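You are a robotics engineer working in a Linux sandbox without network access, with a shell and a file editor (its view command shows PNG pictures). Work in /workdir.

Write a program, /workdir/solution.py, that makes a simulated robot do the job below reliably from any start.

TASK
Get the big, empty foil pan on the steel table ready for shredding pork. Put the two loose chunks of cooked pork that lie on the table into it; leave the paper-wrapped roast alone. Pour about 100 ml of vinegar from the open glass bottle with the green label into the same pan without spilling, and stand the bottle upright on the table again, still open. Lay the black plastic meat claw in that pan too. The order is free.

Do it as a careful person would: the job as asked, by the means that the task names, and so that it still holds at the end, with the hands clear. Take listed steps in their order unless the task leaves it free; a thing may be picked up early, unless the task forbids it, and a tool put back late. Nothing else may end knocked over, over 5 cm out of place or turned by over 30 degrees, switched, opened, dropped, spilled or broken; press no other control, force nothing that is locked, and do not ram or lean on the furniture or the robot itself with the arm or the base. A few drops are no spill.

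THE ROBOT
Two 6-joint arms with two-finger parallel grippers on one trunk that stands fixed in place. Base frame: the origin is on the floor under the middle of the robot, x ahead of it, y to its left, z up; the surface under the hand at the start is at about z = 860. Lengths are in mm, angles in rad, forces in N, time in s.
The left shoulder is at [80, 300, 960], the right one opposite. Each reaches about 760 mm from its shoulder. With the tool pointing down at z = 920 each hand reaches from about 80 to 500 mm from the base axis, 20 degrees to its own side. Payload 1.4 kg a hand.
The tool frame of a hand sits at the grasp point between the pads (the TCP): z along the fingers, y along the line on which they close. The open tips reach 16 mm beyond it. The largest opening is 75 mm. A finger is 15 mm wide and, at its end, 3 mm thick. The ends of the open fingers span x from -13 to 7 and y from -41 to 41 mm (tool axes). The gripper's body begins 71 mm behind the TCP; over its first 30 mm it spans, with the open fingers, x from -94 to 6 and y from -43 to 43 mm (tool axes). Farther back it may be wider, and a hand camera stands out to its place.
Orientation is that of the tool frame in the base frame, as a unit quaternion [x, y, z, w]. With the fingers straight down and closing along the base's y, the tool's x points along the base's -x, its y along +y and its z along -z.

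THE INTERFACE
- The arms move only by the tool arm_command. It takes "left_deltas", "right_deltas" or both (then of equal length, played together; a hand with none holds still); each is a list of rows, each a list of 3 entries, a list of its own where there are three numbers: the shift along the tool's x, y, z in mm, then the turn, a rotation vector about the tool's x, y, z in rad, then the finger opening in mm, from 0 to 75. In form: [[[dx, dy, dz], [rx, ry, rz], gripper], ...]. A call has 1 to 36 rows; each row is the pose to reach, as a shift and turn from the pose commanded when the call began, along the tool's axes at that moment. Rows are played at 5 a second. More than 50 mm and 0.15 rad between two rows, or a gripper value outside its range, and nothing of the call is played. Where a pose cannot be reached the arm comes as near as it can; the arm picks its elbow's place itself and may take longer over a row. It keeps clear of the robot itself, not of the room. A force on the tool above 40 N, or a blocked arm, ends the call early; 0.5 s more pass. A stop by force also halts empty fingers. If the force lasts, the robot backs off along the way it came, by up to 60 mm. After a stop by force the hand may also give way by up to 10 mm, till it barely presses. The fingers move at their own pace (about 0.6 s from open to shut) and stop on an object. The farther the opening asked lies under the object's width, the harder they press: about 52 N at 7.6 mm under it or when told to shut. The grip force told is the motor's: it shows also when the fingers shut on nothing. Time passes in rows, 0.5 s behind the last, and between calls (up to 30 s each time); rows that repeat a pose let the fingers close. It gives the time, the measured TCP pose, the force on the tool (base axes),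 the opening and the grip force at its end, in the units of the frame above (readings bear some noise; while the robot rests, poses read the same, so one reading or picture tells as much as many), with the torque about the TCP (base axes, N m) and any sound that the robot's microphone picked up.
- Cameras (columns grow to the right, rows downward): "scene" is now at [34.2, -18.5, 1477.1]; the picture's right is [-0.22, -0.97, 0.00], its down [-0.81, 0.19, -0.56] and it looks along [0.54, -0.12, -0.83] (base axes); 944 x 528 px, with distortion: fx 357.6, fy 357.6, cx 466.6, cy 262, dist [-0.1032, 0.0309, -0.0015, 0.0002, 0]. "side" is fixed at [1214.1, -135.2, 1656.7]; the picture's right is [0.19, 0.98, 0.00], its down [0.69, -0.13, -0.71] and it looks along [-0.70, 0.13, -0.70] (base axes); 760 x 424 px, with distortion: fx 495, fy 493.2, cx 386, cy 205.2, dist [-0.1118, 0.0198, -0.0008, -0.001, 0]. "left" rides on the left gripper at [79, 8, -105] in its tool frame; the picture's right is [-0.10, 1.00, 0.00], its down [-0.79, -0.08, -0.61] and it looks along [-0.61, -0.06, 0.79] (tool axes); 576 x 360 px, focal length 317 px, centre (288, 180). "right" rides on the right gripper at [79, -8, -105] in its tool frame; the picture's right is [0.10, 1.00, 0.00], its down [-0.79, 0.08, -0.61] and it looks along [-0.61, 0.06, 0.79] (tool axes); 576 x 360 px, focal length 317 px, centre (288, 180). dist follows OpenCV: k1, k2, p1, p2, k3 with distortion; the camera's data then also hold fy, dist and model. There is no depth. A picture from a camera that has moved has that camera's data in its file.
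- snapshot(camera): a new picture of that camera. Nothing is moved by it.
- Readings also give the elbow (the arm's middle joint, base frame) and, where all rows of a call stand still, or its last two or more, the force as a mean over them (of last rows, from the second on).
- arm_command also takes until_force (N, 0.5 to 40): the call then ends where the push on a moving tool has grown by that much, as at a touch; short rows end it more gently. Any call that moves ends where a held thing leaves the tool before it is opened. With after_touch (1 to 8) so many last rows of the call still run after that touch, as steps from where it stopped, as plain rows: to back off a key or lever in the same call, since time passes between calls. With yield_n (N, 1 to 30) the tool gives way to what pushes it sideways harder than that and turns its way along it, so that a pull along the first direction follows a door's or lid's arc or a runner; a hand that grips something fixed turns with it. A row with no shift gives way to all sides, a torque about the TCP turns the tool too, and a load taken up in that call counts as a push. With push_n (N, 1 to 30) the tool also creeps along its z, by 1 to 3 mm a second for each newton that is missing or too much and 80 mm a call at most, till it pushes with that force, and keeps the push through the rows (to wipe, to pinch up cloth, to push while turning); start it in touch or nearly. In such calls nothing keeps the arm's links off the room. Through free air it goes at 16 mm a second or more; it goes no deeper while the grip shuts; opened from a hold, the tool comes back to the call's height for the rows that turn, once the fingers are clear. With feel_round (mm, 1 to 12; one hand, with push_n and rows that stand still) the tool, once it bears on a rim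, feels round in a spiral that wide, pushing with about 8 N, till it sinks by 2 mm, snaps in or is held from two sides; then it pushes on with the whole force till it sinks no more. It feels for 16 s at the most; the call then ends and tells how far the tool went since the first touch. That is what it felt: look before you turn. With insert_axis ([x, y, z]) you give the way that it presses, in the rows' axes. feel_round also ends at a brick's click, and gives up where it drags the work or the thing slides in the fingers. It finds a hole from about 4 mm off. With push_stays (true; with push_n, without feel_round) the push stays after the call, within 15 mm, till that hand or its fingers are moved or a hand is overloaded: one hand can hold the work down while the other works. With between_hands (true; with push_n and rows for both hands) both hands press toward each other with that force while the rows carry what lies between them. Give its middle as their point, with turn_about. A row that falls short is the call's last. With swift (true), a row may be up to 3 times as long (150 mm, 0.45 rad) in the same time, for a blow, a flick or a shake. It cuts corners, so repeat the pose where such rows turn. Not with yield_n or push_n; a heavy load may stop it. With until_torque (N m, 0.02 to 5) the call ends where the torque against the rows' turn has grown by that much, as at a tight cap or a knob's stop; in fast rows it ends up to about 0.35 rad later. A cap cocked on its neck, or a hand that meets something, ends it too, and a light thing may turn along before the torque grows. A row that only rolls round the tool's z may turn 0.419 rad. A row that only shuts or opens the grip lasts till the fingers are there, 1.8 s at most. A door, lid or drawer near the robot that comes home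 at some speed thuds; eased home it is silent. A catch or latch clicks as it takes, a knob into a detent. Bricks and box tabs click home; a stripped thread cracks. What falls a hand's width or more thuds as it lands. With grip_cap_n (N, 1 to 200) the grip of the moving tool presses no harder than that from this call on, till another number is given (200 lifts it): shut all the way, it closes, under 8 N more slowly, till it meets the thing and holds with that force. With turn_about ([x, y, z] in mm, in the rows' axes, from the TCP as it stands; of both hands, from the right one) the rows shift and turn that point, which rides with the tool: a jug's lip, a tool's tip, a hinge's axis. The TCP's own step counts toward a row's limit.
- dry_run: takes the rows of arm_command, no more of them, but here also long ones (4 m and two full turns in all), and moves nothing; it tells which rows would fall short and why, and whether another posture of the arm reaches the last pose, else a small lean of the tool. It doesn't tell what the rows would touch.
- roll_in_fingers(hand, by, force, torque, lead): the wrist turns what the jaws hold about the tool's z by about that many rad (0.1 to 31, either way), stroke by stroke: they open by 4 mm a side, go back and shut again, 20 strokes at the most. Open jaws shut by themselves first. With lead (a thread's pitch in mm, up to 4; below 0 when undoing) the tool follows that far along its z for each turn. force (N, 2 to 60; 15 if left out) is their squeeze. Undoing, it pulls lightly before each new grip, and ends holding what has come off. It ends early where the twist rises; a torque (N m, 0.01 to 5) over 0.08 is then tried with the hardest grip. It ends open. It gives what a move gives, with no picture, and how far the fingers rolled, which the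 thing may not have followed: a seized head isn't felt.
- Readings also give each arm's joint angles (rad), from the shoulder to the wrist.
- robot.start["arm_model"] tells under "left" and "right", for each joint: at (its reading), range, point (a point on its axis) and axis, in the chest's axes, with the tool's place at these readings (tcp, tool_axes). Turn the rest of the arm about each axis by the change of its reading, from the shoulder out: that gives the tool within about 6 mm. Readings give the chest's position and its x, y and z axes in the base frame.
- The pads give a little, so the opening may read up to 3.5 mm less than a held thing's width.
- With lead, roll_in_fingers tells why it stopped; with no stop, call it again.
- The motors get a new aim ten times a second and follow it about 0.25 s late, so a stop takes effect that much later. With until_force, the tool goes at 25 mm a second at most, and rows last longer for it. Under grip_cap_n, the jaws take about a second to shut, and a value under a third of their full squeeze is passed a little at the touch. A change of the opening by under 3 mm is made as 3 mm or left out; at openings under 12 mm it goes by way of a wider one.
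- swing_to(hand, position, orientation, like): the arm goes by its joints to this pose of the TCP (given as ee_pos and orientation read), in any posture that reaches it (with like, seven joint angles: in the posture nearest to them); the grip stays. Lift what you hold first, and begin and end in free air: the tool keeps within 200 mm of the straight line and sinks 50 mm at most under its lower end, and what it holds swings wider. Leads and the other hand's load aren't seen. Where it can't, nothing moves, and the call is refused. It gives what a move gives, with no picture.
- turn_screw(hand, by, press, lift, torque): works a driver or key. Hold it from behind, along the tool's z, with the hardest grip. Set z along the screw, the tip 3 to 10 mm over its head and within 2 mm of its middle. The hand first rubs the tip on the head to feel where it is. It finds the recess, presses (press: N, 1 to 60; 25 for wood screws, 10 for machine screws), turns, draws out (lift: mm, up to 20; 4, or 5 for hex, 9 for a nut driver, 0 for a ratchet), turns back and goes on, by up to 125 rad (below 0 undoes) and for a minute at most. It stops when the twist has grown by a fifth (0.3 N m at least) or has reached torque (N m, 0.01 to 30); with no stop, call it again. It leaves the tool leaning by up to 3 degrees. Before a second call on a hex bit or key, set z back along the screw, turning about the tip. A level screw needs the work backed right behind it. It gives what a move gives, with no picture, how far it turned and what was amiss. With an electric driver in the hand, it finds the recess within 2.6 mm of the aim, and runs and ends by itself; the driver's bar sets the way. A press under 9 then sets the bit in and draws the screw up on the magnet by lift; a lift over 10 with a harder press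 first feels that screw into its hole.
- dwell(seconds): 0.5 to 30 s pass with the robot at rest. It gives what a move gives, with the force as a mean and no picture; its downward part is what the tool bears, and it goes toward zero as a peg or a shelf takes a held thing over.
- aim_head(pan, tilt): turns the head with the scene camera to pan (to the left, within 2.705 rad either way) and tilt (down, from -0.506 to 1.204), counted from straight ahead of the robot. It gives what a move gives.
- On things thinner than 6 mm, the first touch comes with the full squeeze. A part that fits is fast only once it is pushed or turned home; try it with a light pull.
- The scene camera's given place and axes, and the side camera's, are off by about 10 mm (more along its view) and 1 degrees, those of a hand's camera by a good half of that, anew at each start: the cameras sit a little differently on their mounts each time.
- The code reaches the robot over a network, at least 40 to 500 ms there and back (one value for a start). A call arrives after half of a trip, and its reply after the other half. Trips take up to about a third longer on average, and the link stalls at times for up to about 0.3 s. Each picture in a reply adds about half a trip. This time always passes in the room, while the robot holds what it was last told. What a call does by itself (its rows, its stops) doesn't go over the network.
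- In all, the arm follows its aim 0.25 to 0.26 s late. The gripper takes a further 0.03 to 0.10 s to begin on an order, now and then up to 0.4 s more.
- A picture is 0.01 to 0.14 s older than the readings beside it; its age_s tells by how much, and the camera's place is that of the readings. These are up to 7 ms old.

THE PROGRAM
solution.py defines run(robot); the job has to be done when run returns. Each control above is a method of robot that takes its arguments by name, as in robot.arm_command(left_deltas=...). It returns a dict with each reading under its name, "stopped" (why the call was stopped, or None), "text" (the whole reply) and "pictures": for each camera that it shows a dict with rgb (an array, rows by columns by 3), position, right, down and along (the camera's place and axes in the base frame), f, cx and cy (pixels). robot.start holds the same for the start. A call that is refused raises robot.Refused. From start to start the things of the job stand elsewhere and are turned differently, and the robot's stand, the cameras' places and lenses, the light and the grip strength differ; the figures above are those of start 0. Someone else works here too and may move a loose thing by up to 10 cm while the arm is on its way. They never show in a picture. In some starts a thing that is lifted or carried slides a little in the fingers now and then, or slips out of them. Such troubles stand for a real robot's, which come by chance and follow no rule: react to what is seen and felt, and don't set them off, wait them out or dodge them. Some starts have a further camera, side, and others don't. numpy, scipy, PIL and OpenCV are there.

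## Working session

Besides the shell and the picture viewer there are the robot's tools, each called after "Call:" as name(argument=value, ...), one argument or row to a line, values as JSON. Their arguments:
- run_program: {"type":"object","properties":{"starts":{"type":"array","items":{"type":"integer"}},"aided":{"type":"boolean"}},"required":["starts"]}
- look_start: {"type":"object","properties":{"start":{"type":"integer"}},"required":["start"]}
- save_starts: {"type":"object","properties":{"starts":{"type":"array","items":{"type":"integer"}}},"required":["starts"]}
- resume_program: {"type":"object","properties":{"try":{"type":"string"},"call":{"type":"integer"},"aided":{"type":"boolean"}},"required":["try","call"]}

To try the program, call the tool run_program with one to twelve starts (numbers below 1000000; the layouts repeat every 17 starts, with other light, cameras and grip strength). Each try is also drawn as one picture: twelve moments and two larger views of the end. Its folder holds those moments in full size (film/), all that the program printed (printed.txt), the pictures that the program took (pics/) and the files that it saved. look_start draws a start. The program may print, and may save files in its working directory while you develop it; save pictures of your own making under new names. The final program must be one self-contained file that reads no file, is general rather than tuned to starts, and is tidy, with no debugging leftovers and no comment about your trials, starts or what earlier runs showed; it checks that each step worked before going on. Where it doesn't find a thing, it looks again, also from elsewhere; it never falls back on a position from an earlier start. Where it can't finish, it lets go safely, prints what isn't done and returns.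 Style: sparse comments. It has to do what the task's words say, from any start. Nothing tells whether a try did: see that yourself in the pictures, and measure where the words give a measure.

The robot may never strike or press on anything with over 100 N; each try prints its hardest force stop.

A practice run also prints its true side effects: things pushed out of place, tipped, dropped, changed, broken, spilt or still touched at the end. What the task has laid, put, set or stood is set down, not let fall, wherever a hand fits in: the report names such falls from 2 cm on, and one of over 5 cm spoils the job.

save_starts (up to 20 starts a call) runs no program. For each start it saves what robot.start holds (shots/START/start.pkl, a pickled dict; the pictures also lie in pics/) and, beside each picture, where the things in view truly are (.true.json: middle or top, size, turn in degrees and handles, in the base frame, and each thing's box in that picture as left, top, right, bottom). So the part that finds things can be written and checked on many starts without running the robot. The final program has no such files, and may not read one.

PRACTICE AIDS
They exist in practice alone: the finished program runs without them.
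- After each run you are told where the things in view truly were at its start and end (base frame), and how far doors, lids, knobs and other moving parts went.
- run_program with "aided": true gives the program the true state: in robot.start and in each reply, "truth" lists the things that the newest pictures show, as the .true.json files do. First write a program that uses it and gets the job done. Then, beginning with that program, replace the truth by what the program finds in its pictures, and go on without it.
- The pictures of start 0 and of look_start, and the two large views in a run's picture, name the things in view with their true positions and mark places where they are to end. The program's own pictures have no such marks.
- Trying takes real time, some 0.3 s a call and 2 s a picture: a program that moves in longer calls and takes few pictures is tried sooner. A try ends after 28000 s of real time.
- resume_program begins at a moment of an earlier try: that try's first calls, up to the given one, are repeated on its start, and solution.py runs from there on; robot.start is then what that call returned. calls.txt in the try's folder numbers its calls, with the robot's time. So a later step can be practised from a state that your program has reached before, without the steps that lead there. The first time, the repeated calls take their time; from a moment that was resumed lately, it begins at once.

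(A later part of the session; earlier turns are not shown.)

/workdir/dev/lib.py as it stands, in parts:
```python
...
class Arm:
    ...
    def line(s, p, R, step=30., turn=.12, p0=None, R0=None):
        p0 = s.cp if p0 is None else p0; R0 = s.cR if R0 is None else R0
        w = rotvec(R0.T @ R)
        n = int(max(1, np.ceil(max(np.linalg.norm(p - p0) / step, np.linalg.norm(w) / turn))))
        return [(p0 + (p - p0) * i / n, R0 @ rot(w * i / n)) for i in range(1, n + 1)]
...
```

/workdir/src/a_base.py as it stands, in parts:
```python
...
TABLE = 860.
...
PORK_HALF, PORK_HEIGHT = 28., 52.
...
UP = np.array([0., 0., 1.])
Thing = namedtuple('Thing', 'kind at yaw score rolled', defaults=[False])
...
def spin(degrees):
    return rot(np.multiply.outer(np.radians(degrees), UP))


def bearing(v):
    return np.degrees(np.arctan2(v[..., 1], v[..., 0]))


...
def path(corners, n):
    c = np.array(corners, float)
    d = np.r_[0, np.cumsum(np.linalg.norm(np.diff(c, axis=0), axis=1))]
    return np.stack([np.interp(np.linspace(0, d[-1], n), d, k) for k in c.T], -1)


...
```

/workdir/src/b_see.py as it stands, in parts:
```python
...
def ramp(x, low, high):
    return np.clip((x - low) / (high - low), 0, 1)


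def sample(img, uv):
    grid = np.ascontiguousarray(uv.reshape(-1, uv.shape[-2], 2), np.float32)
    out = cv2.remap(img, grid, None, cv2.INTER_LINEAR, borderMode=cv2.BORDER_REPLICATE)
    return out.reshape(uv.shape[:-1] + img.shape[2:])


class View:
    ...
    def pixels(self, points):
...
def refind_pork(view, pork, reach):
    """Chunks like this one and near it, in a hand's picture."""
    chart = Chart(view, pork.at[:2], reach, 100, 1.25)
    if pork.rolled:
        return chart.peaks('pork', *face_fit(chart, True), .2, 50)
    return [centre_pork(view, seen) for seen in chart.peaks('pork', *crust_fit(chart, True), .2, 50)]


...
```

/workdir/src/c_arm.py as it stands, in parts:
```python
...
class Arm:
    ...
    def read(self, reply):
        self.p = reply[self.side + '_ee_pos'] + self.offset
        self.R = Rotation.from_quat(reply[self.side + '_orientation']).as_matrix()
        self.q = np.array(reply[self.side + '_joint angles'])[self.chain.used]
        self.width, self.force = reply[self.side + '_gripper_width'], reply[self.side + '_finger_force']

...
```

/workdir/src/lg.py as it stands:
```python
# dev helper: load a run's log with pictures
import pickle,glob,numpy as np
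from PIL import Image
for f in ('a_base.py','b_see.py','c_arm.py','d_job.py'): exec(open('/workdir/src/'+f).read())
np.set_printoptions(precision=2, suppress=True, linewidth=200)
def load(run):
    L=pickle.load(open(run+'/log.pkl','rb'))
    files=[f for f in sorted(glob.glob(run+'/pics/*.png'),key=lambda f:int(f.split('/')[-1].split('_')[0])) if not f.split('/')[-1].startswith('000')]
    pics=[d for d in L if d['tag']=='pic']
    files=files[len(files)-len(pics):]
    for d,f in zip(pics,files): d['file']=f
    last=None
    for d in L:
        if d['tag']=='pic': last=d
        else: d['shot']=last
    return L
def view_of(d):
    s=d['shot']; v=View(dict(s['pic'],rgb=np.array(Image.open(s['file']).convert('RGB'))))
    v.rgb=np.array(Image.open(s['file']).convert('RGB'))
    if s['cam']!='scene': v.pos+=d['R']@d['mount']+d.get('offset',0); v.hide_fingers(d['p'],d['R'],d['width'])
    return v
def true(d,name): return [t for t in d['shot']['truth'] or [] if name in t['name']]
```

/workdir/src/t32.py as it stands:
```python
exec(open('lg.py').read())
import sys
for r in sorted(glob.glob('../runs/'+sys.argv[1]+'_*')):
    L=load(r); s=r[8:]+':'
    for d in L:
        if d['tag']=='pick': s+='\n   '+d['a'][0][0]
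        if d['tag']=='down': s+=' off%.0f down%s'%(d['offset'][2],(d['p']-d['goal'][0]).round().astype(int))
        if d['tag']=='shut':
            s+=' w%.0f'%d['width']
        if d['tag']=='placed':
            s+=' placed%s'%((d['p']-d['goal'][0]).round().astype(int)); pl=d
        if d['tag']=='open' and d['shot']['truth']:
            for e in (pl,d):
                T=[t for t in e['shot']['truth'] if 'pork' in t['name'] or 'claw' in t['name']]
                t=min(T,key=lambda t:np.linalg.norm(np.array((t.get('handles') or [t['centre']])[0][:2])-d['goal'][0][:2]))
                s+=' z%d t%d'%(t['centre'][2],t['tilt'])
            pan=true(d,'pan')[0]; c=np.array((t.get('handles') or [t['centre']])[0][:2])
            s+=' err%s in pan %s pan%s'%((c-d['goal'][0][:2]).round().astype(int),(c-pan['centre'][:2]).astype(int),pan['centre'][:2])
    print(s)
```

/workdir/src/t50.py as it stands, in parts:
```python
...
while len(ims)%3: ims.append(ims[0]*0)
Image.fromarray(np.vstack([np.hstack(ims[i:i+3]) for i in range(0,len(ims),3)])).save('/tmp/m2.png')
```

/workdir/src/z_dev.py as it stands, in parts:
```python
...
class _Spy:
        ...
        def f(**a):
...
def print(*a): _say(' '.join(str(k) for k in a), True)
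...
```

Call:
run_program(
  starts=[39,306,309,311,315,319,328,332,336,318],
  aided=true,
)

```text
start 39: the program ran to its end; ended at 366 s after 200 calls; force stops 0; side effects: none; picture: runs/026_start39/film.png
truly, at the start (base frame, mm): piece of pork middle [436.0, -160.0, 885.0], turned 0.0 degrees; big foil pan middle [630.0, 90.0, 900.0], turned 0.0 degrees; piece of pork middle [432.0, -280.0, 887.0], turned 0.0 degrees; condiment bottle middle [550.0, 380.0, 976.0], turned 0.0 degrees; carving table top [800.0, 350.0, 860.0], turned 0.0 degrees; meat claw middle [632.0, -166.0, 871.0], turned 8.0 degrees; lid middle [420.0, 350.0, 869.0], turned 0.0 degrees; middle table drawer middle [511.0, 350.0, 719.0], slid to 0.0 (shut 0.0, open 380.0); right table drawer middle [511.0, -340.0, 719.0], slid to 0.0 (shut 0.0, open 380.0); kitchen scale middle [700.0, -370.0, 869.0], turned -90.0 degrees
truly, at the end (base frame, mm): piece of pork middle [600.0, 49.0, 898.0], turned -22.0 degrees; big foil pan middle [630.0, 91.0, 900.0], turned 0.0 degrees; piece of pork middle [507.0, 138.0, 891.0], turned 76.0 degrees; condiment bottle middle [549.0, 378.0, 976.0], turned 4.0 degrees; carving table top [800.0, 350.0, 860.0], turned 0.0 degrees; meat claw middle [650.0, 127.0, 875.0], turned 32.0 degrees; lid middle [420.0, 350.0, 869.0], turned 0.0 degrees; kitchen scale tare button middle [614.0, -425.0, 879.0], slid to -0.0 (shut 0.0, open 2.0)
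truly, parts that move: middle table drawer slides from 0 (shut) to 380 (open) mm: 0 at the start, 0 to 0 on the way, 0 at the end; right table drawer slides from 0 (shut) to 380 (open) mm: 0 at the start, 0 to 0 on the way, 0 at the end; kitchen scale tare button slides from 0 (shut) to 2 (open) mm: -0 at the start, -0 to -0 on the way, -0 at the end
Setback: the pork is not where it was
Setback: stopped in row 6 (right hand): the held thing left the tool; the commanded pose is now the measured one
Done, with 101 ml of vinegar.

start 306: the program ran to its end; ended at 326 s after 175 calls; force stops 0; side effects: none; picture: runs/026_start306/film.png
truly, at the start (base frame, mm): piece of pork middle [436.0, -260.0, 885.0], turned 0.0 degrees; big foil pan middle [630.0, -10.0, 900.0], turned 0.0 degrees; piece of pork middle [432.0, -380.0, 887.0], turned 0.0 degrees; condiment bottle middle [550.0, 280.0, 976.0], turned 0.0 degrees; carving table top [800.0, 250.0, 860.0], turned 0.0 degrees; meat claw middle [632.0, -266.0, 871.0], turned 8.0 degrees; lid middle [420.0, 250.0, 869.0], turned 0.0 degrees; middle table drawer middle [511.0, 250.0, 719.0], slid to 0.0 (shut 0.0, open 380.0); right table drawer middle [511.0, -440.0, 719.0], slid to 0.0 (shut 0.0, open 380.0); kitchen scale tare button middle [614.0, -525.0, 879.0], slid to -0.0 (shut 0.0, open 2.0); kitchen scale middle [700.0, -470.0, 869.0], turned -90.0 degrees
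truly, at the end (base frame, mm): piece of pork middle [494.0, -76.0, 889.0], turned -12.0 degrees; big foil pan middle [630.0, -10.0, 900.0], turned 0.0 degrees; piece of pork middle [475.0, 9.0, 891.0], turned 90.0 degrees; condiment bottle middle [549.0, 280.0, 976.0], turned 0.0 degrees; carving table top [800.0, 250.0, 860.0], turned 0.0 degrees; meat claw middle [624.0, -42.0, 875.0], turned 0.0 degrees; lid middle [420.0, 250.0, 869.0], turned 0.0 degrees; right table drawer middle [511.0, -440.0, 719.0], slid to 0.0 (shut 0.0, open 380.0); kitchen scale tare button middle [614.0, -525.0, 879.0], slid to -0.0 (shut 0.0, open 2.0)
truly, parts that move: middle table drawer slides from 0 (shut) to 380 (open) mm: 0 at the start, 0 to 0 on the way, 0 at the end; right table drawer slides from 0 (shut) to 380 (open) mm: 0 at the start, 0 to 0 on the way, 0 at the end; kitchen scale tare button slides from 0 (shut) to 2 (open) mm: -0 at the start, -0 to -0 on the way, -0 at the end
Done, with 106 ml of vinegar.

start 309: the program ran to its end; ended at 273 s after 171 calls; force stops 0; side effects: none; picture: runs/026_start309/film.png
truly, at the start (base frame, mm): piece of pork middle [436.0, -260.0, 885.0], turned 0.0 degrees; big foil pan middle [630.0, -10.0, 900.0], turned 0.0 degrees; piece of pork middle [432.0, -380.0, 887.0], turned 0.0 degrees; condiment bottle middle [550.0, 280.0, 976.0], turned 0.0 degrees; carving table top [800.0, 250.0, 860.0], turned 0.0 degrees; meat claw middle [632.0, -266.0, 871.0], turned 8.0 degrees; lid middle [420.0, 250.0, 869.0], turned 0.0 degrees; middle table drawer middle [511.0, 250.0, 719.0], slid to 0.0 (shut 0.0, open 380.0); right table drawer middle [511.0, -440.0, 719.0], slid to 0.0 (shut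 0.0, open 380.0); kitchen scale tare button middle [614.0, -525.0, 879.0], slid to -0.0 (shut 0.0, open 2.0); kitchen scale middle [700.0, -470.0, 869.0], turned -90.0 degrees
truly, at the end (base frame, mm): piece of pork middle [481.0, -33.0, 889.0], turned 6.0 degrees; big foil pan middle [624.0, -11.0, 900.0], turned 0.0 degrees; piece of pork middle [463.0, 67.0, 891.0], turned 98.0 degrees; condiment bottle middle [548.0, 278.0, 976.0], turned -5.0 degrees; carving table top [800.0, 250.0, 860.0], turned 0.0 degrees; meat claw middle [602.0, 6.0, 875.0], turned 8.0 degrees; lid middle [420.0, 250.0, 869.0], turned 0.0 degrees; right table drawer middle [511.0, -440.0, 719.0], slid to 0.0 (shut 0.0, open 380.0); kitchen scale tare button middle [614.0, -525.0, 879.0], slid to -0.0 (shut 0.0, open 2.0)
truly, parts that move: middle table drawer slides from 0 (shut) to 380 (open) mm: 0 at the start, 0 to 0 on the way, 0 at the end; right table drawer slides from 0 (shut) to 380 (open) mm: 0 at the start, 0 to 0 on the way, 0 at the end; kitchen scale tare button slides from 0 (shut) to 2 (open) mm: -0 at the start, -0 to -0 on the way, -0 at the end
Done, with 99 ml of vinegar.

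start 311: the program ran to its end; ended at 299 s after 168 calls; force stops 0; side effects: none; picture: runs/026_start311/film.png
truly, at the start (base frame, mm): piece of pork middle [436.0, -160.0, 885.0], turned 0.0 degrees; big foil pan middle [630.0, 90.0, 900.0], turned 0.0 degrees; piece of pork middle [432.0, -280.0, 887.0], turned 0.0 degrees; condiment bottle middle [550.0, 380.0, 976.0], turned 0.0 degrees; carving table top [800.0, 350.0, 860.0], turned 0.0 degrees; meat claw middle [632.0, -166.0, 871.0], turned 8.0 degrees; lid middle [420.0, 350.0, 869.0], turned 0.0 degrees; middle table drawer middle [511.0, 350.0, 719.0], slid to 0.0 (shut 0.0, open 380.0); right table drawer middle [511.0, -340.0, 719.0], slid to 0.0 (shut 0.0, open 380.0); kitchen scale middle [700.0, -370.0, 869.0], turned -90.0 degrees
truly, at the end (base frame, mm): piece of pork middle [530.0, 52.0, 889.0], turned -58.0 degrees; big foil pan middle [629.0, 90.0, 900.0], turned 0.0 degrees; piece of pork middle [485.0, 150.0, 891.0], turned 86.0 degrees; condiment bottle middle [550.0, 379.0, 976.0], turned 0.0 degrees; carving table top [800.0, 350.0, 860.0], turned 0.0 degrees; meat claw middle [645.0, 116.0, 875.0], turned 25.0 degrees; lid middle [420.0, 350.0, 869.0], turned 0.0 degrees; kitchen scale tare button middle [614.0, -425.0, 879.0], slid to -0.0 (shut 0.0, open 2.0)
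truly, parts that move: middle table drawer slides from 0 (shut) to 380 (open) mm: 0 at the start, 0 to 0 on the way, 0 at the end; right table drawer slides from 0 (shut) to 380 (open) mm: 0 at the start, 0 to 0 on the way, 0 at the end; kitchen scale tare button slides from 0 (shut) to 2 (open) mm: -0 at the start, -0 to -0 on the way, -0 at the end
Done, with 96 ml of vinegar.

start 315: the program ran to its end; ended at 295 s after 173 calls; force stops 0; side effects: none; picture: runs/026_start315/film.png
truly, at the start (base frame, mm): piece of pork middle [436.0, -160.0, 885.0], turned 0.0 degrees; big foil pan middle [630.0, 90.0, 900.0], turned 0.0 degrees; piece of pork middle [432.0, -280.0, 887.0], turned 0.0 degrees; condiment bottle middle [550.0, 380.0, 976.0], turned 0.0 degrees; carving table top [800.0, 350.0, 860.0], turned 0.0 degrees; meat claw middle [632.0, -166.0, 871.0], turned 8.0 degrees; lid middle [420.0, 350.0, 869.0], turned 0.0 degrees; middle table drawer middle [511.0, 350.0, 719.0], slid to 0.0 (shut 0.0, open 380.0); right table drawer middle [511.0, -340.0, 719.0], slid to 0.0 (shut 0.0, open 380.0); kitchen scale middle [700.0, -370.0, 869.0], turned -90.0 degrees
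truly, at the end (base frame, mm): piece of pork middle [558.0, 28.0, 889.0], turned -59.0 degrees; big foil pan middle [629.0, 89.0, 900.0], turned 0.0 degrees; piece of pork middle [487.0, 133.0, 891.0], turned 98.0 degrees; condiment bottle middle [548.0, 378.0, 977.0], turned 1.0 degrees; carving table top [800.0, 350.0, 860.0], turned 0.0 degrees; meat claw middle [644.0, 110.0, 875.0], turned 26.0 degrees; lid middle [420.0, 350.0, 869.0], turned 0.0 degrees; kitchen scale tare button middle [614.0, -425.0, 879.0], slid to -0.0 (shut 0.0, open 2.0)
truly, parts that move: middle table drawer slides from 0 (shut) to 380 (open) mm: 0 at the start, 0 to 0 on the way, 0 at the end; right table drawer slides from 0 (shut) to 380 (open) mm: 0 at the start, 0 to 0 on the way, 0 at the end; kitchen scale tare button slides from 0 (shut) to 2 (open) mm: -0 at the start, -0 to -0 on the way, -0 at the end
Done, with 101 ml of vinegar.

start 319: the program ran to its end; ended at 396 s after 236 calls; force stops 0; side effects: none; picture: runs/026_start319/film.png
truly, at the start (base frame, mm): piece of pork middle [436.0, -160.0, 885.0], turned 0.0 degrees; big foil pan middle [630.0, 90.0, 900.0], turned 0.0 degrees; piece of pork middle [432.0, -280.0, 887.0], turned 0.0 degrees; condiment bottle middle [550.0, 380.0, 976.0], turned 0.0 degrees; carving table top [800.0, 350.0, 860.0], turned 0.0 degrees; meat claw middle [632.0, -166.0, 871.0], turned 8.0 degrees; lid middle [420.0, 350.0, 869.0], turned 0.0 degrees; middle table drawer middle [511.0, 350.0, 719.0], slid to 0.0 (shut 0.0, open 380.0); right table drawer middle [511.0, -340.0, 719.0], slid to 0.0 (shut 0.0, open 380.0); kitchen scale middle [700.0, -370.0, 869.0], turned -90.0 degrees
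truly, at the end (base frame, mm): piece of pork middle [512.0, 30.0, 889.0], turned 1.0 degrees; big foil pan middle [625.0, 87.0, 900.0], turned 0.0 degrees; piece of pork middle [456.0, 115.0, 891.0], turned 79.0 degrees; condiment bottle middle [554.0, 375.0, 976.0], turned 5.0 degrees; carving table top [800.0, 350.0, 860.0], turned 0.0 degrees; meat claw middle [638.0, 102.0, 875.0], turned 22.0 degrees; lid middle [420.0, 350.0, 869.0], turned 0.0 degrees; kitchen scale tare button middle [614.0, -425.0, 879.0], slid to -0.0 (shut 0.0, open 2.0)
truly, parts that move: middle table drawer slides from 0 (shut) to 380 (open) mm: 0 at the start, 0 to 0 on the way, 0 at the end; right table drawer slides from 0 (shut) to 380 (open) mm: 0 at the start, 0 to 0 on the way, 0 at the end; kitchen scale tare button slides from 0 (shut) to 2 (open) mm: -0 at the start, -0 to -0 on the way, -0 at the end
Setback: stopped in row 11 (right hand): the held thing left the tool; the commanded pose is now the measured one
Done, with 98 ml of vinegar.

start 328: the program ran to its end; ended at 310 s after 196 calls; force stops 0; side effects: none; picture: runs/026_start328/film.png
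truly, at the start (base frame, mm): piece of pork middle [436.0, -160.0, 885.0], turned 0.0 degrees; big foil pan middle [630.0, 90.0, 900.0], turned 0.0 degrees; piece of pork middle [432.0, -280.0, 887.0], turned 0.0 degrees; condiment bottle middle [550.0, 380.0, 976.0], turned 0.0 degrees; carving table top [800.0, 350.0, 860.0], turned 0.0 degrees; meat claw middle [632.0, -166.0, 871.0], turned 8.0 degrees; lid middle [420.0, 350.0, 869.0], turned 0.0 degrees; middle table drawer middle [511.0, 350.0, 719.0], slid to 0.0 (shut 0.0, open 380.0); right table drawer middle [511.0, -340.0, 719.0], slid to 0.0 (shut 0.0, open 380.0); kitchen scale middle [700.0, -370.0, 869.0], turned -90.0 degrees
truly, at the end (base frame, mm): piece of pork middle [499.0, 34.0, 889.0], turned -32.0 degrees; big foil pan middle [626.0, 89.0, 900.0], turned 0.0 degrees; piece of pork middle [456.0, 143.0, 891.0], turned 99.0 degrees; condiment bottle middle [549.0, 379.0, 976.0], turned 2.0 degrees; carving table top [800.0, 350.0, 860.0], turned 0.0 degrees; meat claw middle [623.0, 124.0, 875.0], turned 28.0 degrees; lid middle [420.0, 350.0, 869.0], turned 0.0 degrees; kitchen scale tare button middle [614.0, -425.0, 879.0], slid to -0.0 (shut 0.0, open 2.0)
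truly, parts that move: middle table drawer slides from 0 (shut) to 380 (open) mm: 0 at the start, 0 to 0 on the way, 0 at the end; right table drawer slides from 0 (shut) to 380 (open) mm: 0 at the start, 0 to 0 on the way, 0 at the end; kitchen scale tare button slides from 0 (shut) to 2 (open) mm: -0 at the start, -0 to -0 on the way, -0 at the end
Setback: stopped in row 8 (right hand): the held thing left the tool; the commanded pose is now the measured one
Done, with 99 ml of vinegar.

start 332: the program ran to its end; ended at 322 s after 182 calls; force stops 0; side effects: none; picture: runs/026_start332/film.png
truly, at the start (base frame, mm): piece of pork middle [436.0, -160.0, 885.0], turned 0.0 degrees; big foil pan middle [630.0, 90.0, 900.0], turned 0.0 degrees; piece of pork middle [432.0, -280.0, 887.0], turned 0.0 degrees; condiment bottle middle [550.0, 380.0, 976.0], turned 0.0 degrees; carving table top [800.0, 350.0, 860.0], turned 0.0 degrees; meat claw middle [632.0, -166.0, 871.0], turned 8.0 degrees; lid middle [420.0, 350.0, 869.0], turned 0.0 degrees; middle table drawer middle [511.0, 350.0, 719.0], slid to 0.0 (shut 0.0, open 380.0); right table drawer middle [511.0, -340.0, 719.0], slid to 0.0 (shut 0.0, open 380.0); kitchen scale middle [700.0, -370.0, 869.0], turned -90.0 degrees
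truly, at the end (base frame, mm): piece of pork middle [549.0, 22.0, 889.0], turned -61.0 degrees; big foil pan middle [625.0, 87.0, 900.0], turned 0.0 degrees; piece of pork middle [497.0, 120.0, 891.0], turned 93.0 degrees; condiment bottle middle [554.0, 378.0, 977.0], turned 6.0 degrees; carving table top [800.0, 350.0, 860.0], turned 0.0 degrees; meat claw middle [641.0, 103.0, 875.0], turned 23.0 degrees; lid middle [420.0, 350.0, 869.0], turned 0.0 degrees; kitchen scale tare button middle [614.0, -425.0, 879.0], slid to -0.0 (shut 0.0, open 2.0)
truly, parts that move: middle table drawer slides from 0 (shut) to 380 (open) mm: 0 at the start, 0 to 0 on the way, 0 at the end; right table drawer slides from 0 (shut) to 380 (open) mm: 0 at the start, 0 to 0 on the way, 0 at the end; kitchen scale tare button slides from 0 (shut) to 2 (open) mm: -0 at the start, -0 to -0 on the way, -0 at the end
Setback: the pork is not where it was
Done, with 98 ml of vinegar.

start 336: the program ran to its end; ended at 280 s after 186 calls; force stops 0; side effects: none; picture: runs/026_start336/film.png
truly, at the start (base frame, mm): piece of pork middle [436.0, -160.0, 885.0], turned 0.0 degrees; big foil pan middle [630.0, 90.0, 900.0], turned 0.0 degrees; piece of pork middle [432.0, -280.0, 887.0], turned 0.0 degrees; condiment bottle middle [550.0, 380.0, 976.0], turned 0.0 degrees; carving table top [800.0, 350.0, 860.0], turned 0.0 degrees; meat claw middle [632.0, -166.0, 871.0], turned 8.0 degrees; lid middle [420.0, 350.0, 869.0], turned 0.0 degrees; middle table drawer middle [511.0, 350.0, 719.0], slid to 0.0 (shut 0.0, open 380.0); right table drawer middle [511.0, -340.0, 719.0], slid to 0.0 (shut 0.0, open 380.0); kitchen scale middle [700.0, -370.0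, 869.0], turned -90.0 degrees
truly, at the end (base frame, mm): piece of pork middle [540.0, 42.0, 889.0], turned 7.0 degrees; big foil pan middle [632.0, 92.0, 900.0], turned 0.0 degrees; piece of pork middle [459.0, 129.0, 891.0], turned 83.0 degrees; condiment bottle middle [554.0, 381.0, 976.0], turned 1.0 degrees; carving table top [800.0, 350.0, 860.0], turned 0.0 degrees; meat claw middle [646.0, 102.0, 875.0], turned 22.0 degrees; lid middle [420.0, 350.0, 869.0], turned 0.0 degrees; kitchen scale tare button middle [614.0, -425.0, 879.0], slid to -0.0 (shut 0.0, open 2.0)
truly, parts that move: middle table drawer slides from 0 (shut) to 380 (open) mm: 0 at the start, 0 to 0 on the way, 0 at the end; right table drawer slides from 0 (shut) to 380 (open) mm: 0 at the start, 0 to 0 on the way, 0 at the end; kitchen scale tare button slides from 0 (shut) to 2 (open) mm: -0 at the start, -0 to -0 on the way, -0 at the end
Setback: the pork is not where it was
Done, with 98 ml of vinegar.

start 318: the program ran to its end; ended at 282 s after 178 calls; force stops 0; side effects: none; picture: runs/026_start318/film.png
truly, at the start (base frame, mm): piece of pork middle [436.0, -360.0, 885.0], turned 0.0 degrees; big foil pan middle [630.0, -110.0, 900.0], turned 0.0 degrees; piece of pork middle [432.0, -480.0, 887.0], turned 0.0 degrees; condiment bottle middle [550.0, 180.0, 976.0], turned 0.0 degrees; carving table top [800.0, 150.0, 860.0], turned 0.0 degrees; meat claw middle [632.0, -366.0, 871.0], turned 8.0 degrees; lid middle [420.0, 150.0, 869.0], turned 0.0 degrees; middle table drawer middle [511.0, 150.0, 719.0], slid to 0.0 (shut 0.0, open 380.0); right table drawer middle [511.0, -540.0, 719.0], slid to 0.0 (shut 0.0, open 380.0)
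truly, at the end (base frame, mm): piece of pork middle [511.0, -153.0, 889.0], turned 9.0 degrees; big foil pan middle [627.0, -110.0, 900.0], turned 0.0 degrees; piece of pork middle [480.0, -51.0, 891.0], turned 82.0 degrees; condiment bottle middle [548.0, 180.0, 976.0], turned 8.0 degrees; carving table top [800.0, 150.0, 860.0], turned 0.0 degrees; meat claw middle [619.0, -112.0, 875.0], turned 8.0 degrees; lid middle [420.0, 150.0, 869.0], turned 0.0 degrees; right table drawer middle [511.0, -540.0, 719.0], slid to 0.0 (shut 0.0, open 380.0)
truly, parts that move: middle table drawer slides from 0 (shut) to 380 (open) mm: 0 at the start, 0 to 0 on the way, 0 at the end; right table drawer slides from 0 (shut) to 380 (open) mm: 0 at the start, 0 to 0 on the way, 0 at the end; kitchen scale tare button slides from 0 (shut) to 2 (open) mm: -0 at the start, -0 to -0 on the way, -0 at the end
Done, with 94 ml of vinegar.
```

```bash
cd /workdir/src; python t32.py 026 | cut -c1-170; for s in 39 332 336; do grep -B3 "Setback: the pork" ../runs/026_start$s/notes.txt | cut -c1-130; done;  python t37.py 026 | grep pork | cut -c1-50
```

```text
026_start306:
   claw off-3 down[2 1 7] w21 placed[1 2 5] z881 t6 z875 t0 err[  3 -12] in pan [-54 -34] pan[631.0, -9.0]
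   pork off-3 down[ 0  1 -1] w57 placed[1 2 3] z889 t0 z889 t0 err[ 16 -10] in pan [-137  -67] pan[631.0, -9.0]
   pork off-3 down[ 0  1 -2] w54 placed[-1  1  5] z894 t6 z891 t0 err[ 0 -8] in pan [-151   19] pan[630.0, -9.0]
026_start309:
   claw off9 down[-2  0  7] w21 placed[5 4 4] z875 t0 z875 t0 err[3 5] in pan [-68  11] pan[628.0, -9.0]
   pork off9 down[0 0 1] w54 placed[-1  0  5] z889 t1 z889 t0 err[13  8] in pan [-143  -22] pan[624.0, -11.0]
   pork off9 down[-1  0  1] w54 placed[ 0  0 -1] z899 t18 z891 t0 err[-1 12] in pan [-159   78] pan[624.0, -11.0]
026_start311:
   claw off3 down[2 0 6] w21 placed[0 0 1] z886 t12 z875 t0 err[ 9 -3] in pan [-28   5] pan[631.0, 91.0]
   pork off3 down[-1  0  0] w55 placed[-2  0  0] z899 t18 z891 t0 err[2 5] in pan [-142   61] pan[629.0, 90.0]
   pork off3 down[-1  0 -3] w55 placed[0 1 3] z898 t26 z889 t0 err[15 -8] in pan [-93 -36] pan[629.0, 90.0]
026_start315:
   claw off-4 down[-2  0  5] w21 placed[0 2 3] z888 t14 z875 t0 err[11 -4] in pan [-28  -1] pan[632.0, 92.0]
   pork off-4 down[-1  0 -1] w53 placed[2 3 5] z898 t18 z891 t0 err[12  1] in pan [-134   52] pan[629.0, 89.0]
   pork off-4 down[0 0 0] w60 placed[ 1  3 10] z897 t25 z889 t0 err[ 26 -17] in pan [-71 -61] pan[629.0, 89.0]
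026_start318:
   claw off4 down[ 1 -1  4] w21 placed[6 2 4] z875 t0 z875 t0 err[ 6 -2] in pan [-54  -9] pan[628.0, -110.0]
   pork off4 down[ 1 -1  0] w54 placed[ 0 -1  8] z889 t2 z889 t0 err[17  1] in pan [-116  -43] pan[627.0, -110.0]
   pork off4 down[1 0 1] w54 placed[-1  2  4] z893 t4 z891 t0 err[-1  7] in pan [-147   59] pan[627.0, -110.0]
026_start319:
   claw off2 down[-2  0  8] w21 placed[1 0 3] z887 t12 z875 t0 err[13 -9] in pan [-31  -3] pan[629.0, 90.0]
   pork off2 down[ 0 -1 -1] w55
   pork off2 down[-1  0 -2] w54 placed[-1 -2 -1] z902 t16 z887 t0 err[  4 -14] in pan [-180 -385] pan[625.0, 87.0]
   pork off2 down[-1 -1  0] w57 placed[-2  3 10] z890 t4 z889 t0 err[16 -1] in pan [-112  -58] pan[625.0, 88.0]
   pork off2 down[-1  0  1] w58 placed[0 1 8] z896 t11 z891 t0 err[ 3 -9] in pan [-163   31] pan[625.0, 87.0]
026_start328:
   claw off5 down[-3  0  8] w21
   claw off7 down[ 0 -2 10] w21 placed[2 1 2] z884 t9 z875 t0 err[6 7] in pan [-47  11] pan[634.0, 93.0]
   pork off7 down[ 0  0 -1] w57 placed[-1  3  8] z903 t23 z891 t0 err[2 6] in pan [-168   58] pan[630.0, 90.0]
   pork off7 down[ -7 -10  -6] w60 placed[ 8 10 13] z889 t1 z889 t0 err[ 32 -20] in pan [-113  -52] pan[630.0, 90.0]
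026_start332:
   claw off-6 down[-2  1  4] w21 placed[2 1 1] z882 t9 z875 t0 err[ 15 -10] in pan [-29  -3] pan[630.0, 90.0]
   pork
   pork off-6 down[-3 -1 -4] w57 placed[2 2 8] z897 t25 z889 t0 err[ 28 -23] in pan [-75 -65] pan[625.0, 87.0]
   pork off-6 down[1 0 0] w54 placed[0 2 2] z898 t19 z891 t0 err[11 -3] in pan [-117   39] pan[625.0, 87.0]
026_start336:
   claw off0 down[0 0 7] w22 placed[2 3 2] z888 t14 z875 t0 err[15 -4] in pan [-31  -8] pan[635.0, 93.0]
   pork
   pork off0 down[-1  0 -2] w54 placed[0 1 0] z894 t8 z891 t0 err[ 2 -8] in pan [-171   39] pan[633.0, 92.0]
   pork off0 down[-1 -1 -2] w54 placed[0 1 3] z893 t9 z889 t0 err[21  0] in pan [-91 -49] pan[632.0, 92.0]
026_start39:
   claw off4 down[-1 -1  7] w21 placed[1 2 1] z887 t13 z875 t0 err[10  1] in pan [-29   6] pan[632.0, 92.0]
   pork
   pork off4 down[-2  0 -3] w54 placed[-3 -1  1] z901 t17 z891 t0 err[-1  5] in pan [-120   49] pan[630.0, 91.0]
   pork off4 down[ 3 16 13] w69
   pork off4 down[ 0  2 -1] w60 placed[ 6  4 10] z901 t34 z900 t33 err[26 -8] in pan [-22 -37] pan[630.0, 91.0]
#42 t74 pick pork(455,-280 y6 s0.43)
#44 t80 spot pork(455,-280 y6 s0.43) [pork(428,-284 y0 s0.47)] | p[ 421.1 -283.3 1003.8] e[-0.8 -0.8  0.8] r[-0.1 -0.3 -0.5] w75.0
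#46 t82 spot pork(428,-284 y0 s0.43) [] | p[ 417.9 -282.4  941.7] e[ 1.   0.1 -1.3] r[0.2 0.3 0.5] w75.0 f0 load0.000
Setback: the pork is not where it was
#39 t67 pick pork(455,-280 y6 s0.44)
#41 t73 spot pork(455,-280 y6 s0.44) [pork(432,-282 y0 s0.47)] | p[ 419.8 -283.6 1004.4] e[-2.1 -1.1  1.4] r[-0.2 -0.5 -0.5] w75.1
#44 t76 spot pork(432,-282 y0 s0.44) [] | p[ 420.7 -281.4  943.8] e[ 0.  -0.2  0.8] r[ 0.2 -0.2  0.1] w75.1 f0 load0.000
Setback: the pork is not where it was
#41 t60 pick pork(430,-268 y6 s0.41)
#43 t65 spot pork(430,-268 y6 s0.41) [pork(432,-280 y0 s0.45)] | p[ 395.6 -272.6 1004.2] e[-1.4 -1.9  1.2] r[-0.2 -0.2 -0.9] w74.9
#46 t68 spot pork(432,-280 y0 s0.41) [] | p[ 420.1 -279.7  941.3] e[-0.6 -0.1 -1.7] r[-0.2  0.3  0.3] w74.9 f0 load0.000
Setback: the pork is not where it was
026_start306   pork lean12 c[-13  -3   9] | l plan
026_start306   pork lean11 c[0 2 1] | l plan 0 t 0
026_start309   pork lean12 c[-15  -1  12] | l plan
026_start309   pork lean12 c[-1 -3  6] | l plan 1 
026_start311   pork lean25 c[-1  0  7] | l plan 1 
026_start311   pork lean25 c[-13  -1  10] | l plan
026_start315   pork lean25 c[-1 -1  4] | l plan 1 
026_start315   pork lean25 c[-13  -8  13] | l plan
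026_start318   pork lean12 c[-15   0  11] | l plan
026_start318   pork lean12 c[-2  0  2] | l plan 0 
026_start319   pork lean30 c[ 7 -1 -1] | l plan 1 
026_start319   pork lean25 c[-10  -5  13] | l plan
026_start319   pork lean25 c[6 2 5] | l plan 1 t 5
026_start328   pork lean25 c[4 1 4] | l plan 1 t 7
026_start328   pork lean24 c[-24  -5  12] | l plan
026_start332   pork lean25 c[-20  -6  13] | l plan
026_start332   pork lean25 c[-2  1  3] | l plan 1 
026_start336   pork lean25 c[ 6 -1  2] | l plan 1 
026_start336   pork lean24 c[-16  -3  10] | l plan
026_start39    pork lean25 c[-3  0  4] | l plan 0 
026_start39    pork lean24 c[-17  -2  12] | l plan
```

```bash
cd /workdir/src; cat > t52.py <<'E'
exec(open('lg.py').read())
import sys
ims=[]
for r in sys.argv[1:]:
    L=load('../runs/'+r); S=[]
    for d in L:
        if d['tag']=='pick': S=[]
        if d['tag']=='spot' and d['a'][0][0]=='pork': S.append(d)
        if d['tag']=='down': dn=d
        if d['tag']=='shut' and S:
            T=min([t for t in S[-1]['shot']['truth'] if 'piece' in t['name']],key=lambda t:np.linalg.norm(t['centre']-d['p']))
            if T['size'][0]<60: continue
            print(r,[(s['n'],s['a'][0][1][:2].round().tolist(),round(float(s['a'][0][2]))) for s in S],'goal',dn['goal'][0].round(),'true',np.round(T['centre']),round(T['turn']) if 'turn' in T else T.keys(),'y axis',dn['goal'][1][:,1].round(2),'e',(dn['p']-dn['goal'][0]).round())
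            for s in S[-2:]+[d]:
                v=view_of(s); im=v.rgb.copy(); p,R=dn['goal']
                yaw=bearing(R[:,1])-90
                for pts in (path([[-32,28,49],[32,28,49],[32,-28,49],[-32,-28,49],[-32,28,49],[-32,28,0],[-32,-28,0],[-32,-28,49]],90),):
                    for u in v.pixels(np.r_[p[:2],TABLE]+(pts+[12,0,0])@spin(yaw).T): cv2.circle(im,tuple(u.astype(int).tolist()),1,(0,255,0),-1)
                im=im[:260,110:470].copy(); cv2.putText(im,r[-3:]+' '+str(s['n']),(4,16),0,.6,(255,0,0),2); ims.append(cv2.resize(im,None,fx=.58,fy=.58,interpolation=cv2.INTER_AREA))
while len(ims)%6: ims.append(ims[0]*0)
Image.fromarray(np.vstack([np.hstack(ims[i:i+6]) for i in range(0,len(ims),6)])).save('/tmp/m2.png')
E
python t52.py 026_start39 026_start328 026_start315 026_start332 026_start311 026_start319 026_start306
```

```text
026_start39 [(81, [438.0, -155.0], 6), (84, [418.0, -163.0], 9), (86, [419.0, -166.0], 8)] goal [ 420. -165.  893.] true [ 436. -160.  885.] dict_keys(['name', 'centre', 'size', 'yaw', 'tilt', 'foot_top_z']) y axis [-0.13  0.98  0.12] e [ 3. 16. 13.]
026_start39 [(105, [460.0, -145.0], -6), (109, [441.0, -152.0], -11), (111, [440.0, -154.0], -7)] goal [ 441. -155.  893.] true [ 459. -153.  885.] dict_keys(['name', 'centre', 'size', 'yaw', 'tilt', 'foot_top_z']) y axis [0.15 0.97 0.21] e [-0.  2. -1.]
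026_start328 [(100, [412.0, -150.0], 6), (103, [422.0, -162.0], 10), (105, [424.0, -164.0], 12)] goal [ 423. -164.  893.] true [ 436. -160.  885.] dict_keys(['name', 'centre', 'size', 'yaw', 'tilt', 'foot_top_z']) y axis [-0.13  0.98  0.14] e [ -7. -10.  -6.]
026_start315 [(76, [428.0, -162.0], 6), (79, [421.0, -158.0], 9), (84, [416.0, -159.0], 8)] goal [ 418. -160.  893.] true [ 436. -160.  885.] dict_keys(['name', 'centre', 'size', 'yaw', 'tilt', 'foot_top_z']) y axis [-0.23  0.97  0.12] e [-0. -0. -0.]
026_start332 [(51, [435.0, -155.0], 6), (54, [419.0, -159.0], -2), (58, [416.0, -161.0], 10)] goal [ 417. -163.  893.] true [ 436. -160.  885.] dict_keys(['name', 'centre', 'size', 'yaw', 'tilt', 'foot_top_z']) y axis [-0.18  0.98  0.12] e [-3. -1. -4.]
026_start311 [(73, [422.0, -155.0], 6), (78, [417.0, -164.0], 4), (80, [419.0, -165.0], 9)] goal [ 420. -166.  893.] true [ 436. -160.  885.] dict_keys(['name', 'centre', 'size', 'yaw', 'tilt', 'foot_top_z']) y axis [-0.14  0.98  0.13] e [-1. -0. -3.]
026_start319 [(103, [410.0, -145.0], 6), (108, [423.0, -157.0], 7), (110, [423.0, -163.0], 12)] goal [ 422. -163.  893.] true [ 436. -160.  885.] dict_keys(['name', 'centre', 'size', 'yaw', 'tilt', 'foot_top_z']) y axis [-0.16  0.98  0.14] e [-1. -1.  0.]
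026_start306 [(42, [410.0, -270.0], 6), (45, [423.0, -265.0], 10), (49, [419.0, -262.0], 9)] goal [ 420. -262.  893.] true [ 436. -260.  885.] dict_keys(['name', 'centre', 'size', 'yaw', 'tilt', 'foot_top_z']) y axis [-0.24  0.97 -0.  ] e [-0.  1. -1.]
```

View /tmp/m2.png

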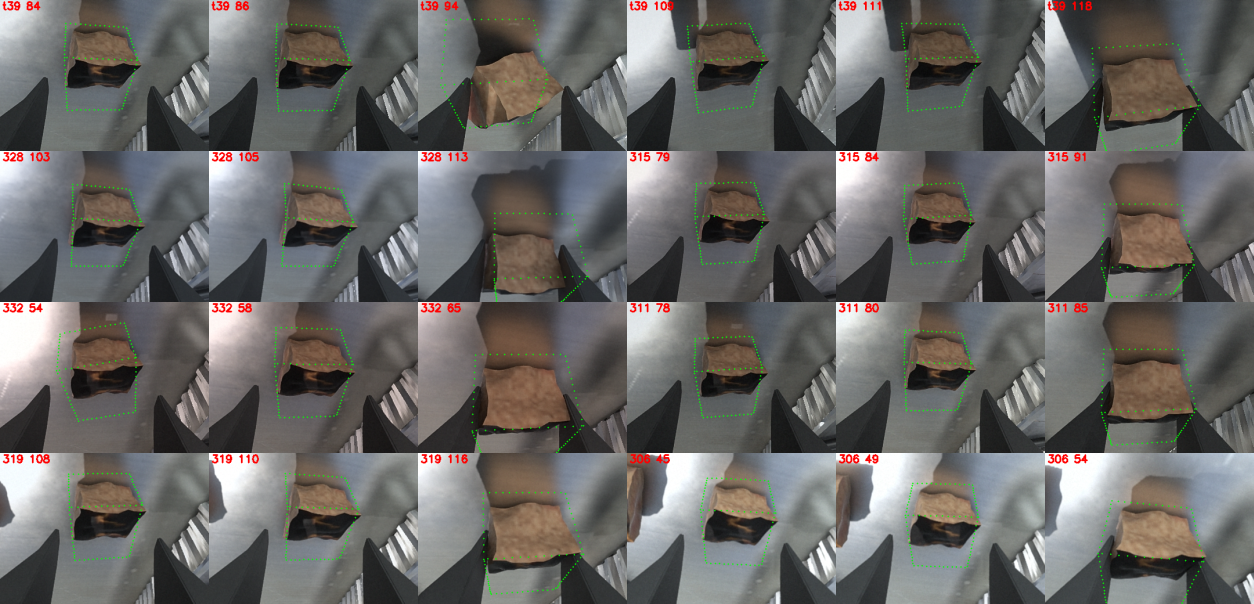

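```bash
cd /workdir/src; cat > t53.py <<'E'
exec(open('lg.py').read())
import sys
def note(*a,**k): pass
def lateral(view,pork):
    axes = spin(pork.yaw + 90 * np.round((bearing(pork.at - view.pos) - pork.yaw) / 90))
    y = np.arange(-46, 46.5, .5)
    grid = np.stack(np.meshgrid(np.arange(-20, 8, 2.), y, [PORK_HEIGHT - 3], indexing='ij'), -1)[:, :, 0]
    uv = view.pixels(pork.at + grid @ axes.T)
    grey = sample(view.grey, uv)
    solid = np.maximum(sample(view.brown, uv), ramp(grey - np.percentile(grey[:, 70:115], 20), .9, .5))
    cover = np.percentile(solid, 85, axis=0)
    run = np.cumsum(cover - .5)
    lo, hi = y[run[:len(y)//2].argmin()], y[len(y)//2 + run[len(y)//2:].argmax()]
    return lo,hi,axes,uv
ims=[];A={55:[],65:[]}
for r in sorted(glob.glob('../runs/02[0156]*')):
    L=load(r); S=[]
    for d in L:
        if d['tag']=='pick': S=[]
        if d['tag']=='spot' and d['a'][0][0]=='pork' and not (len(d['a'][0])>4 and d['a'][0][4]): S.append(d)
        if d['tag']=='down' and S:
            s=S[-1]; T=min([t for t in s['shot']['truth'] if 'piece' in t['name']],key=lambda t:np.linalg.norm(t['centre']-d['p']))
            v=view_of(s); th=Thing(*s['a'][0]); f=min(refind_pork(v,th,34),key=lambda f:np.linalg.norm(f.at-th.at),default=None)
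            if not f: continue
            lo,hi,axes,uv=lateral(v,f)
            A[int(T['size'][0])].append(((lo+hi)/2,hi-lo))
            im=v.rgb.copy()
            for yy in (lo,hi):
                u=v.pixels(f.at+np.array([[-20,yy,49],[8,yy,49]])@axes.T).astype(int); cv2.line(im,tuple(u[0].tolist()),tuple(u[1].tolist()),(0,255,0),1)
            c=v.pixels(f.at+40*UP).astype(int); im=np.pad(im,((99,99),(99,99),(0,0)))[c[1]+29:c[1]+169,c[0]:c[0]+198].copy()
            cv2.putText(im,'%s %.0f %.0f'%(r[8:].replace('_start',' '),(lo+hi)/2,hi-lo),(2,12),0,.45,(255,0,0),1); ims.append((hi-lo,cv2.resize(im,None,fx=.78,fy=.78,interpolation=cv2.INTER_AREA)))
for k,a in A.items(): print(k,len(a),np.percentile(a,[0,5,25,50,75,95,100],axis=0).T)
ims.sort(key=lambda a:a[0]); ims=[a[1] for a in ims]; ims=ims[:8]+ims[8:-16:max(1,(len(ims)-24)//16)][:16]+ims[-16:]
while len(ims)%8: ims.append(ims[0]*0)
Image.fromarray(np.vstack([np.hstack(ims[i:i+8]) for i in range(0,len(ims),8)])).save('/tmp/m2.png')
E
python t53.py
```

```text
55 40 [[ 0.75  1.    3.38  4.    5.31  7.56 10.  ]
 [54.   54.5  56.5  58.   60.5  63.1  72.  ]]
65 42 [[ 0.    0.5   1.5   2.    3.    8.99  9.5 ]
 [54.   54.52 56.12 57.75 60.5  74.47 76.  ]]
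```

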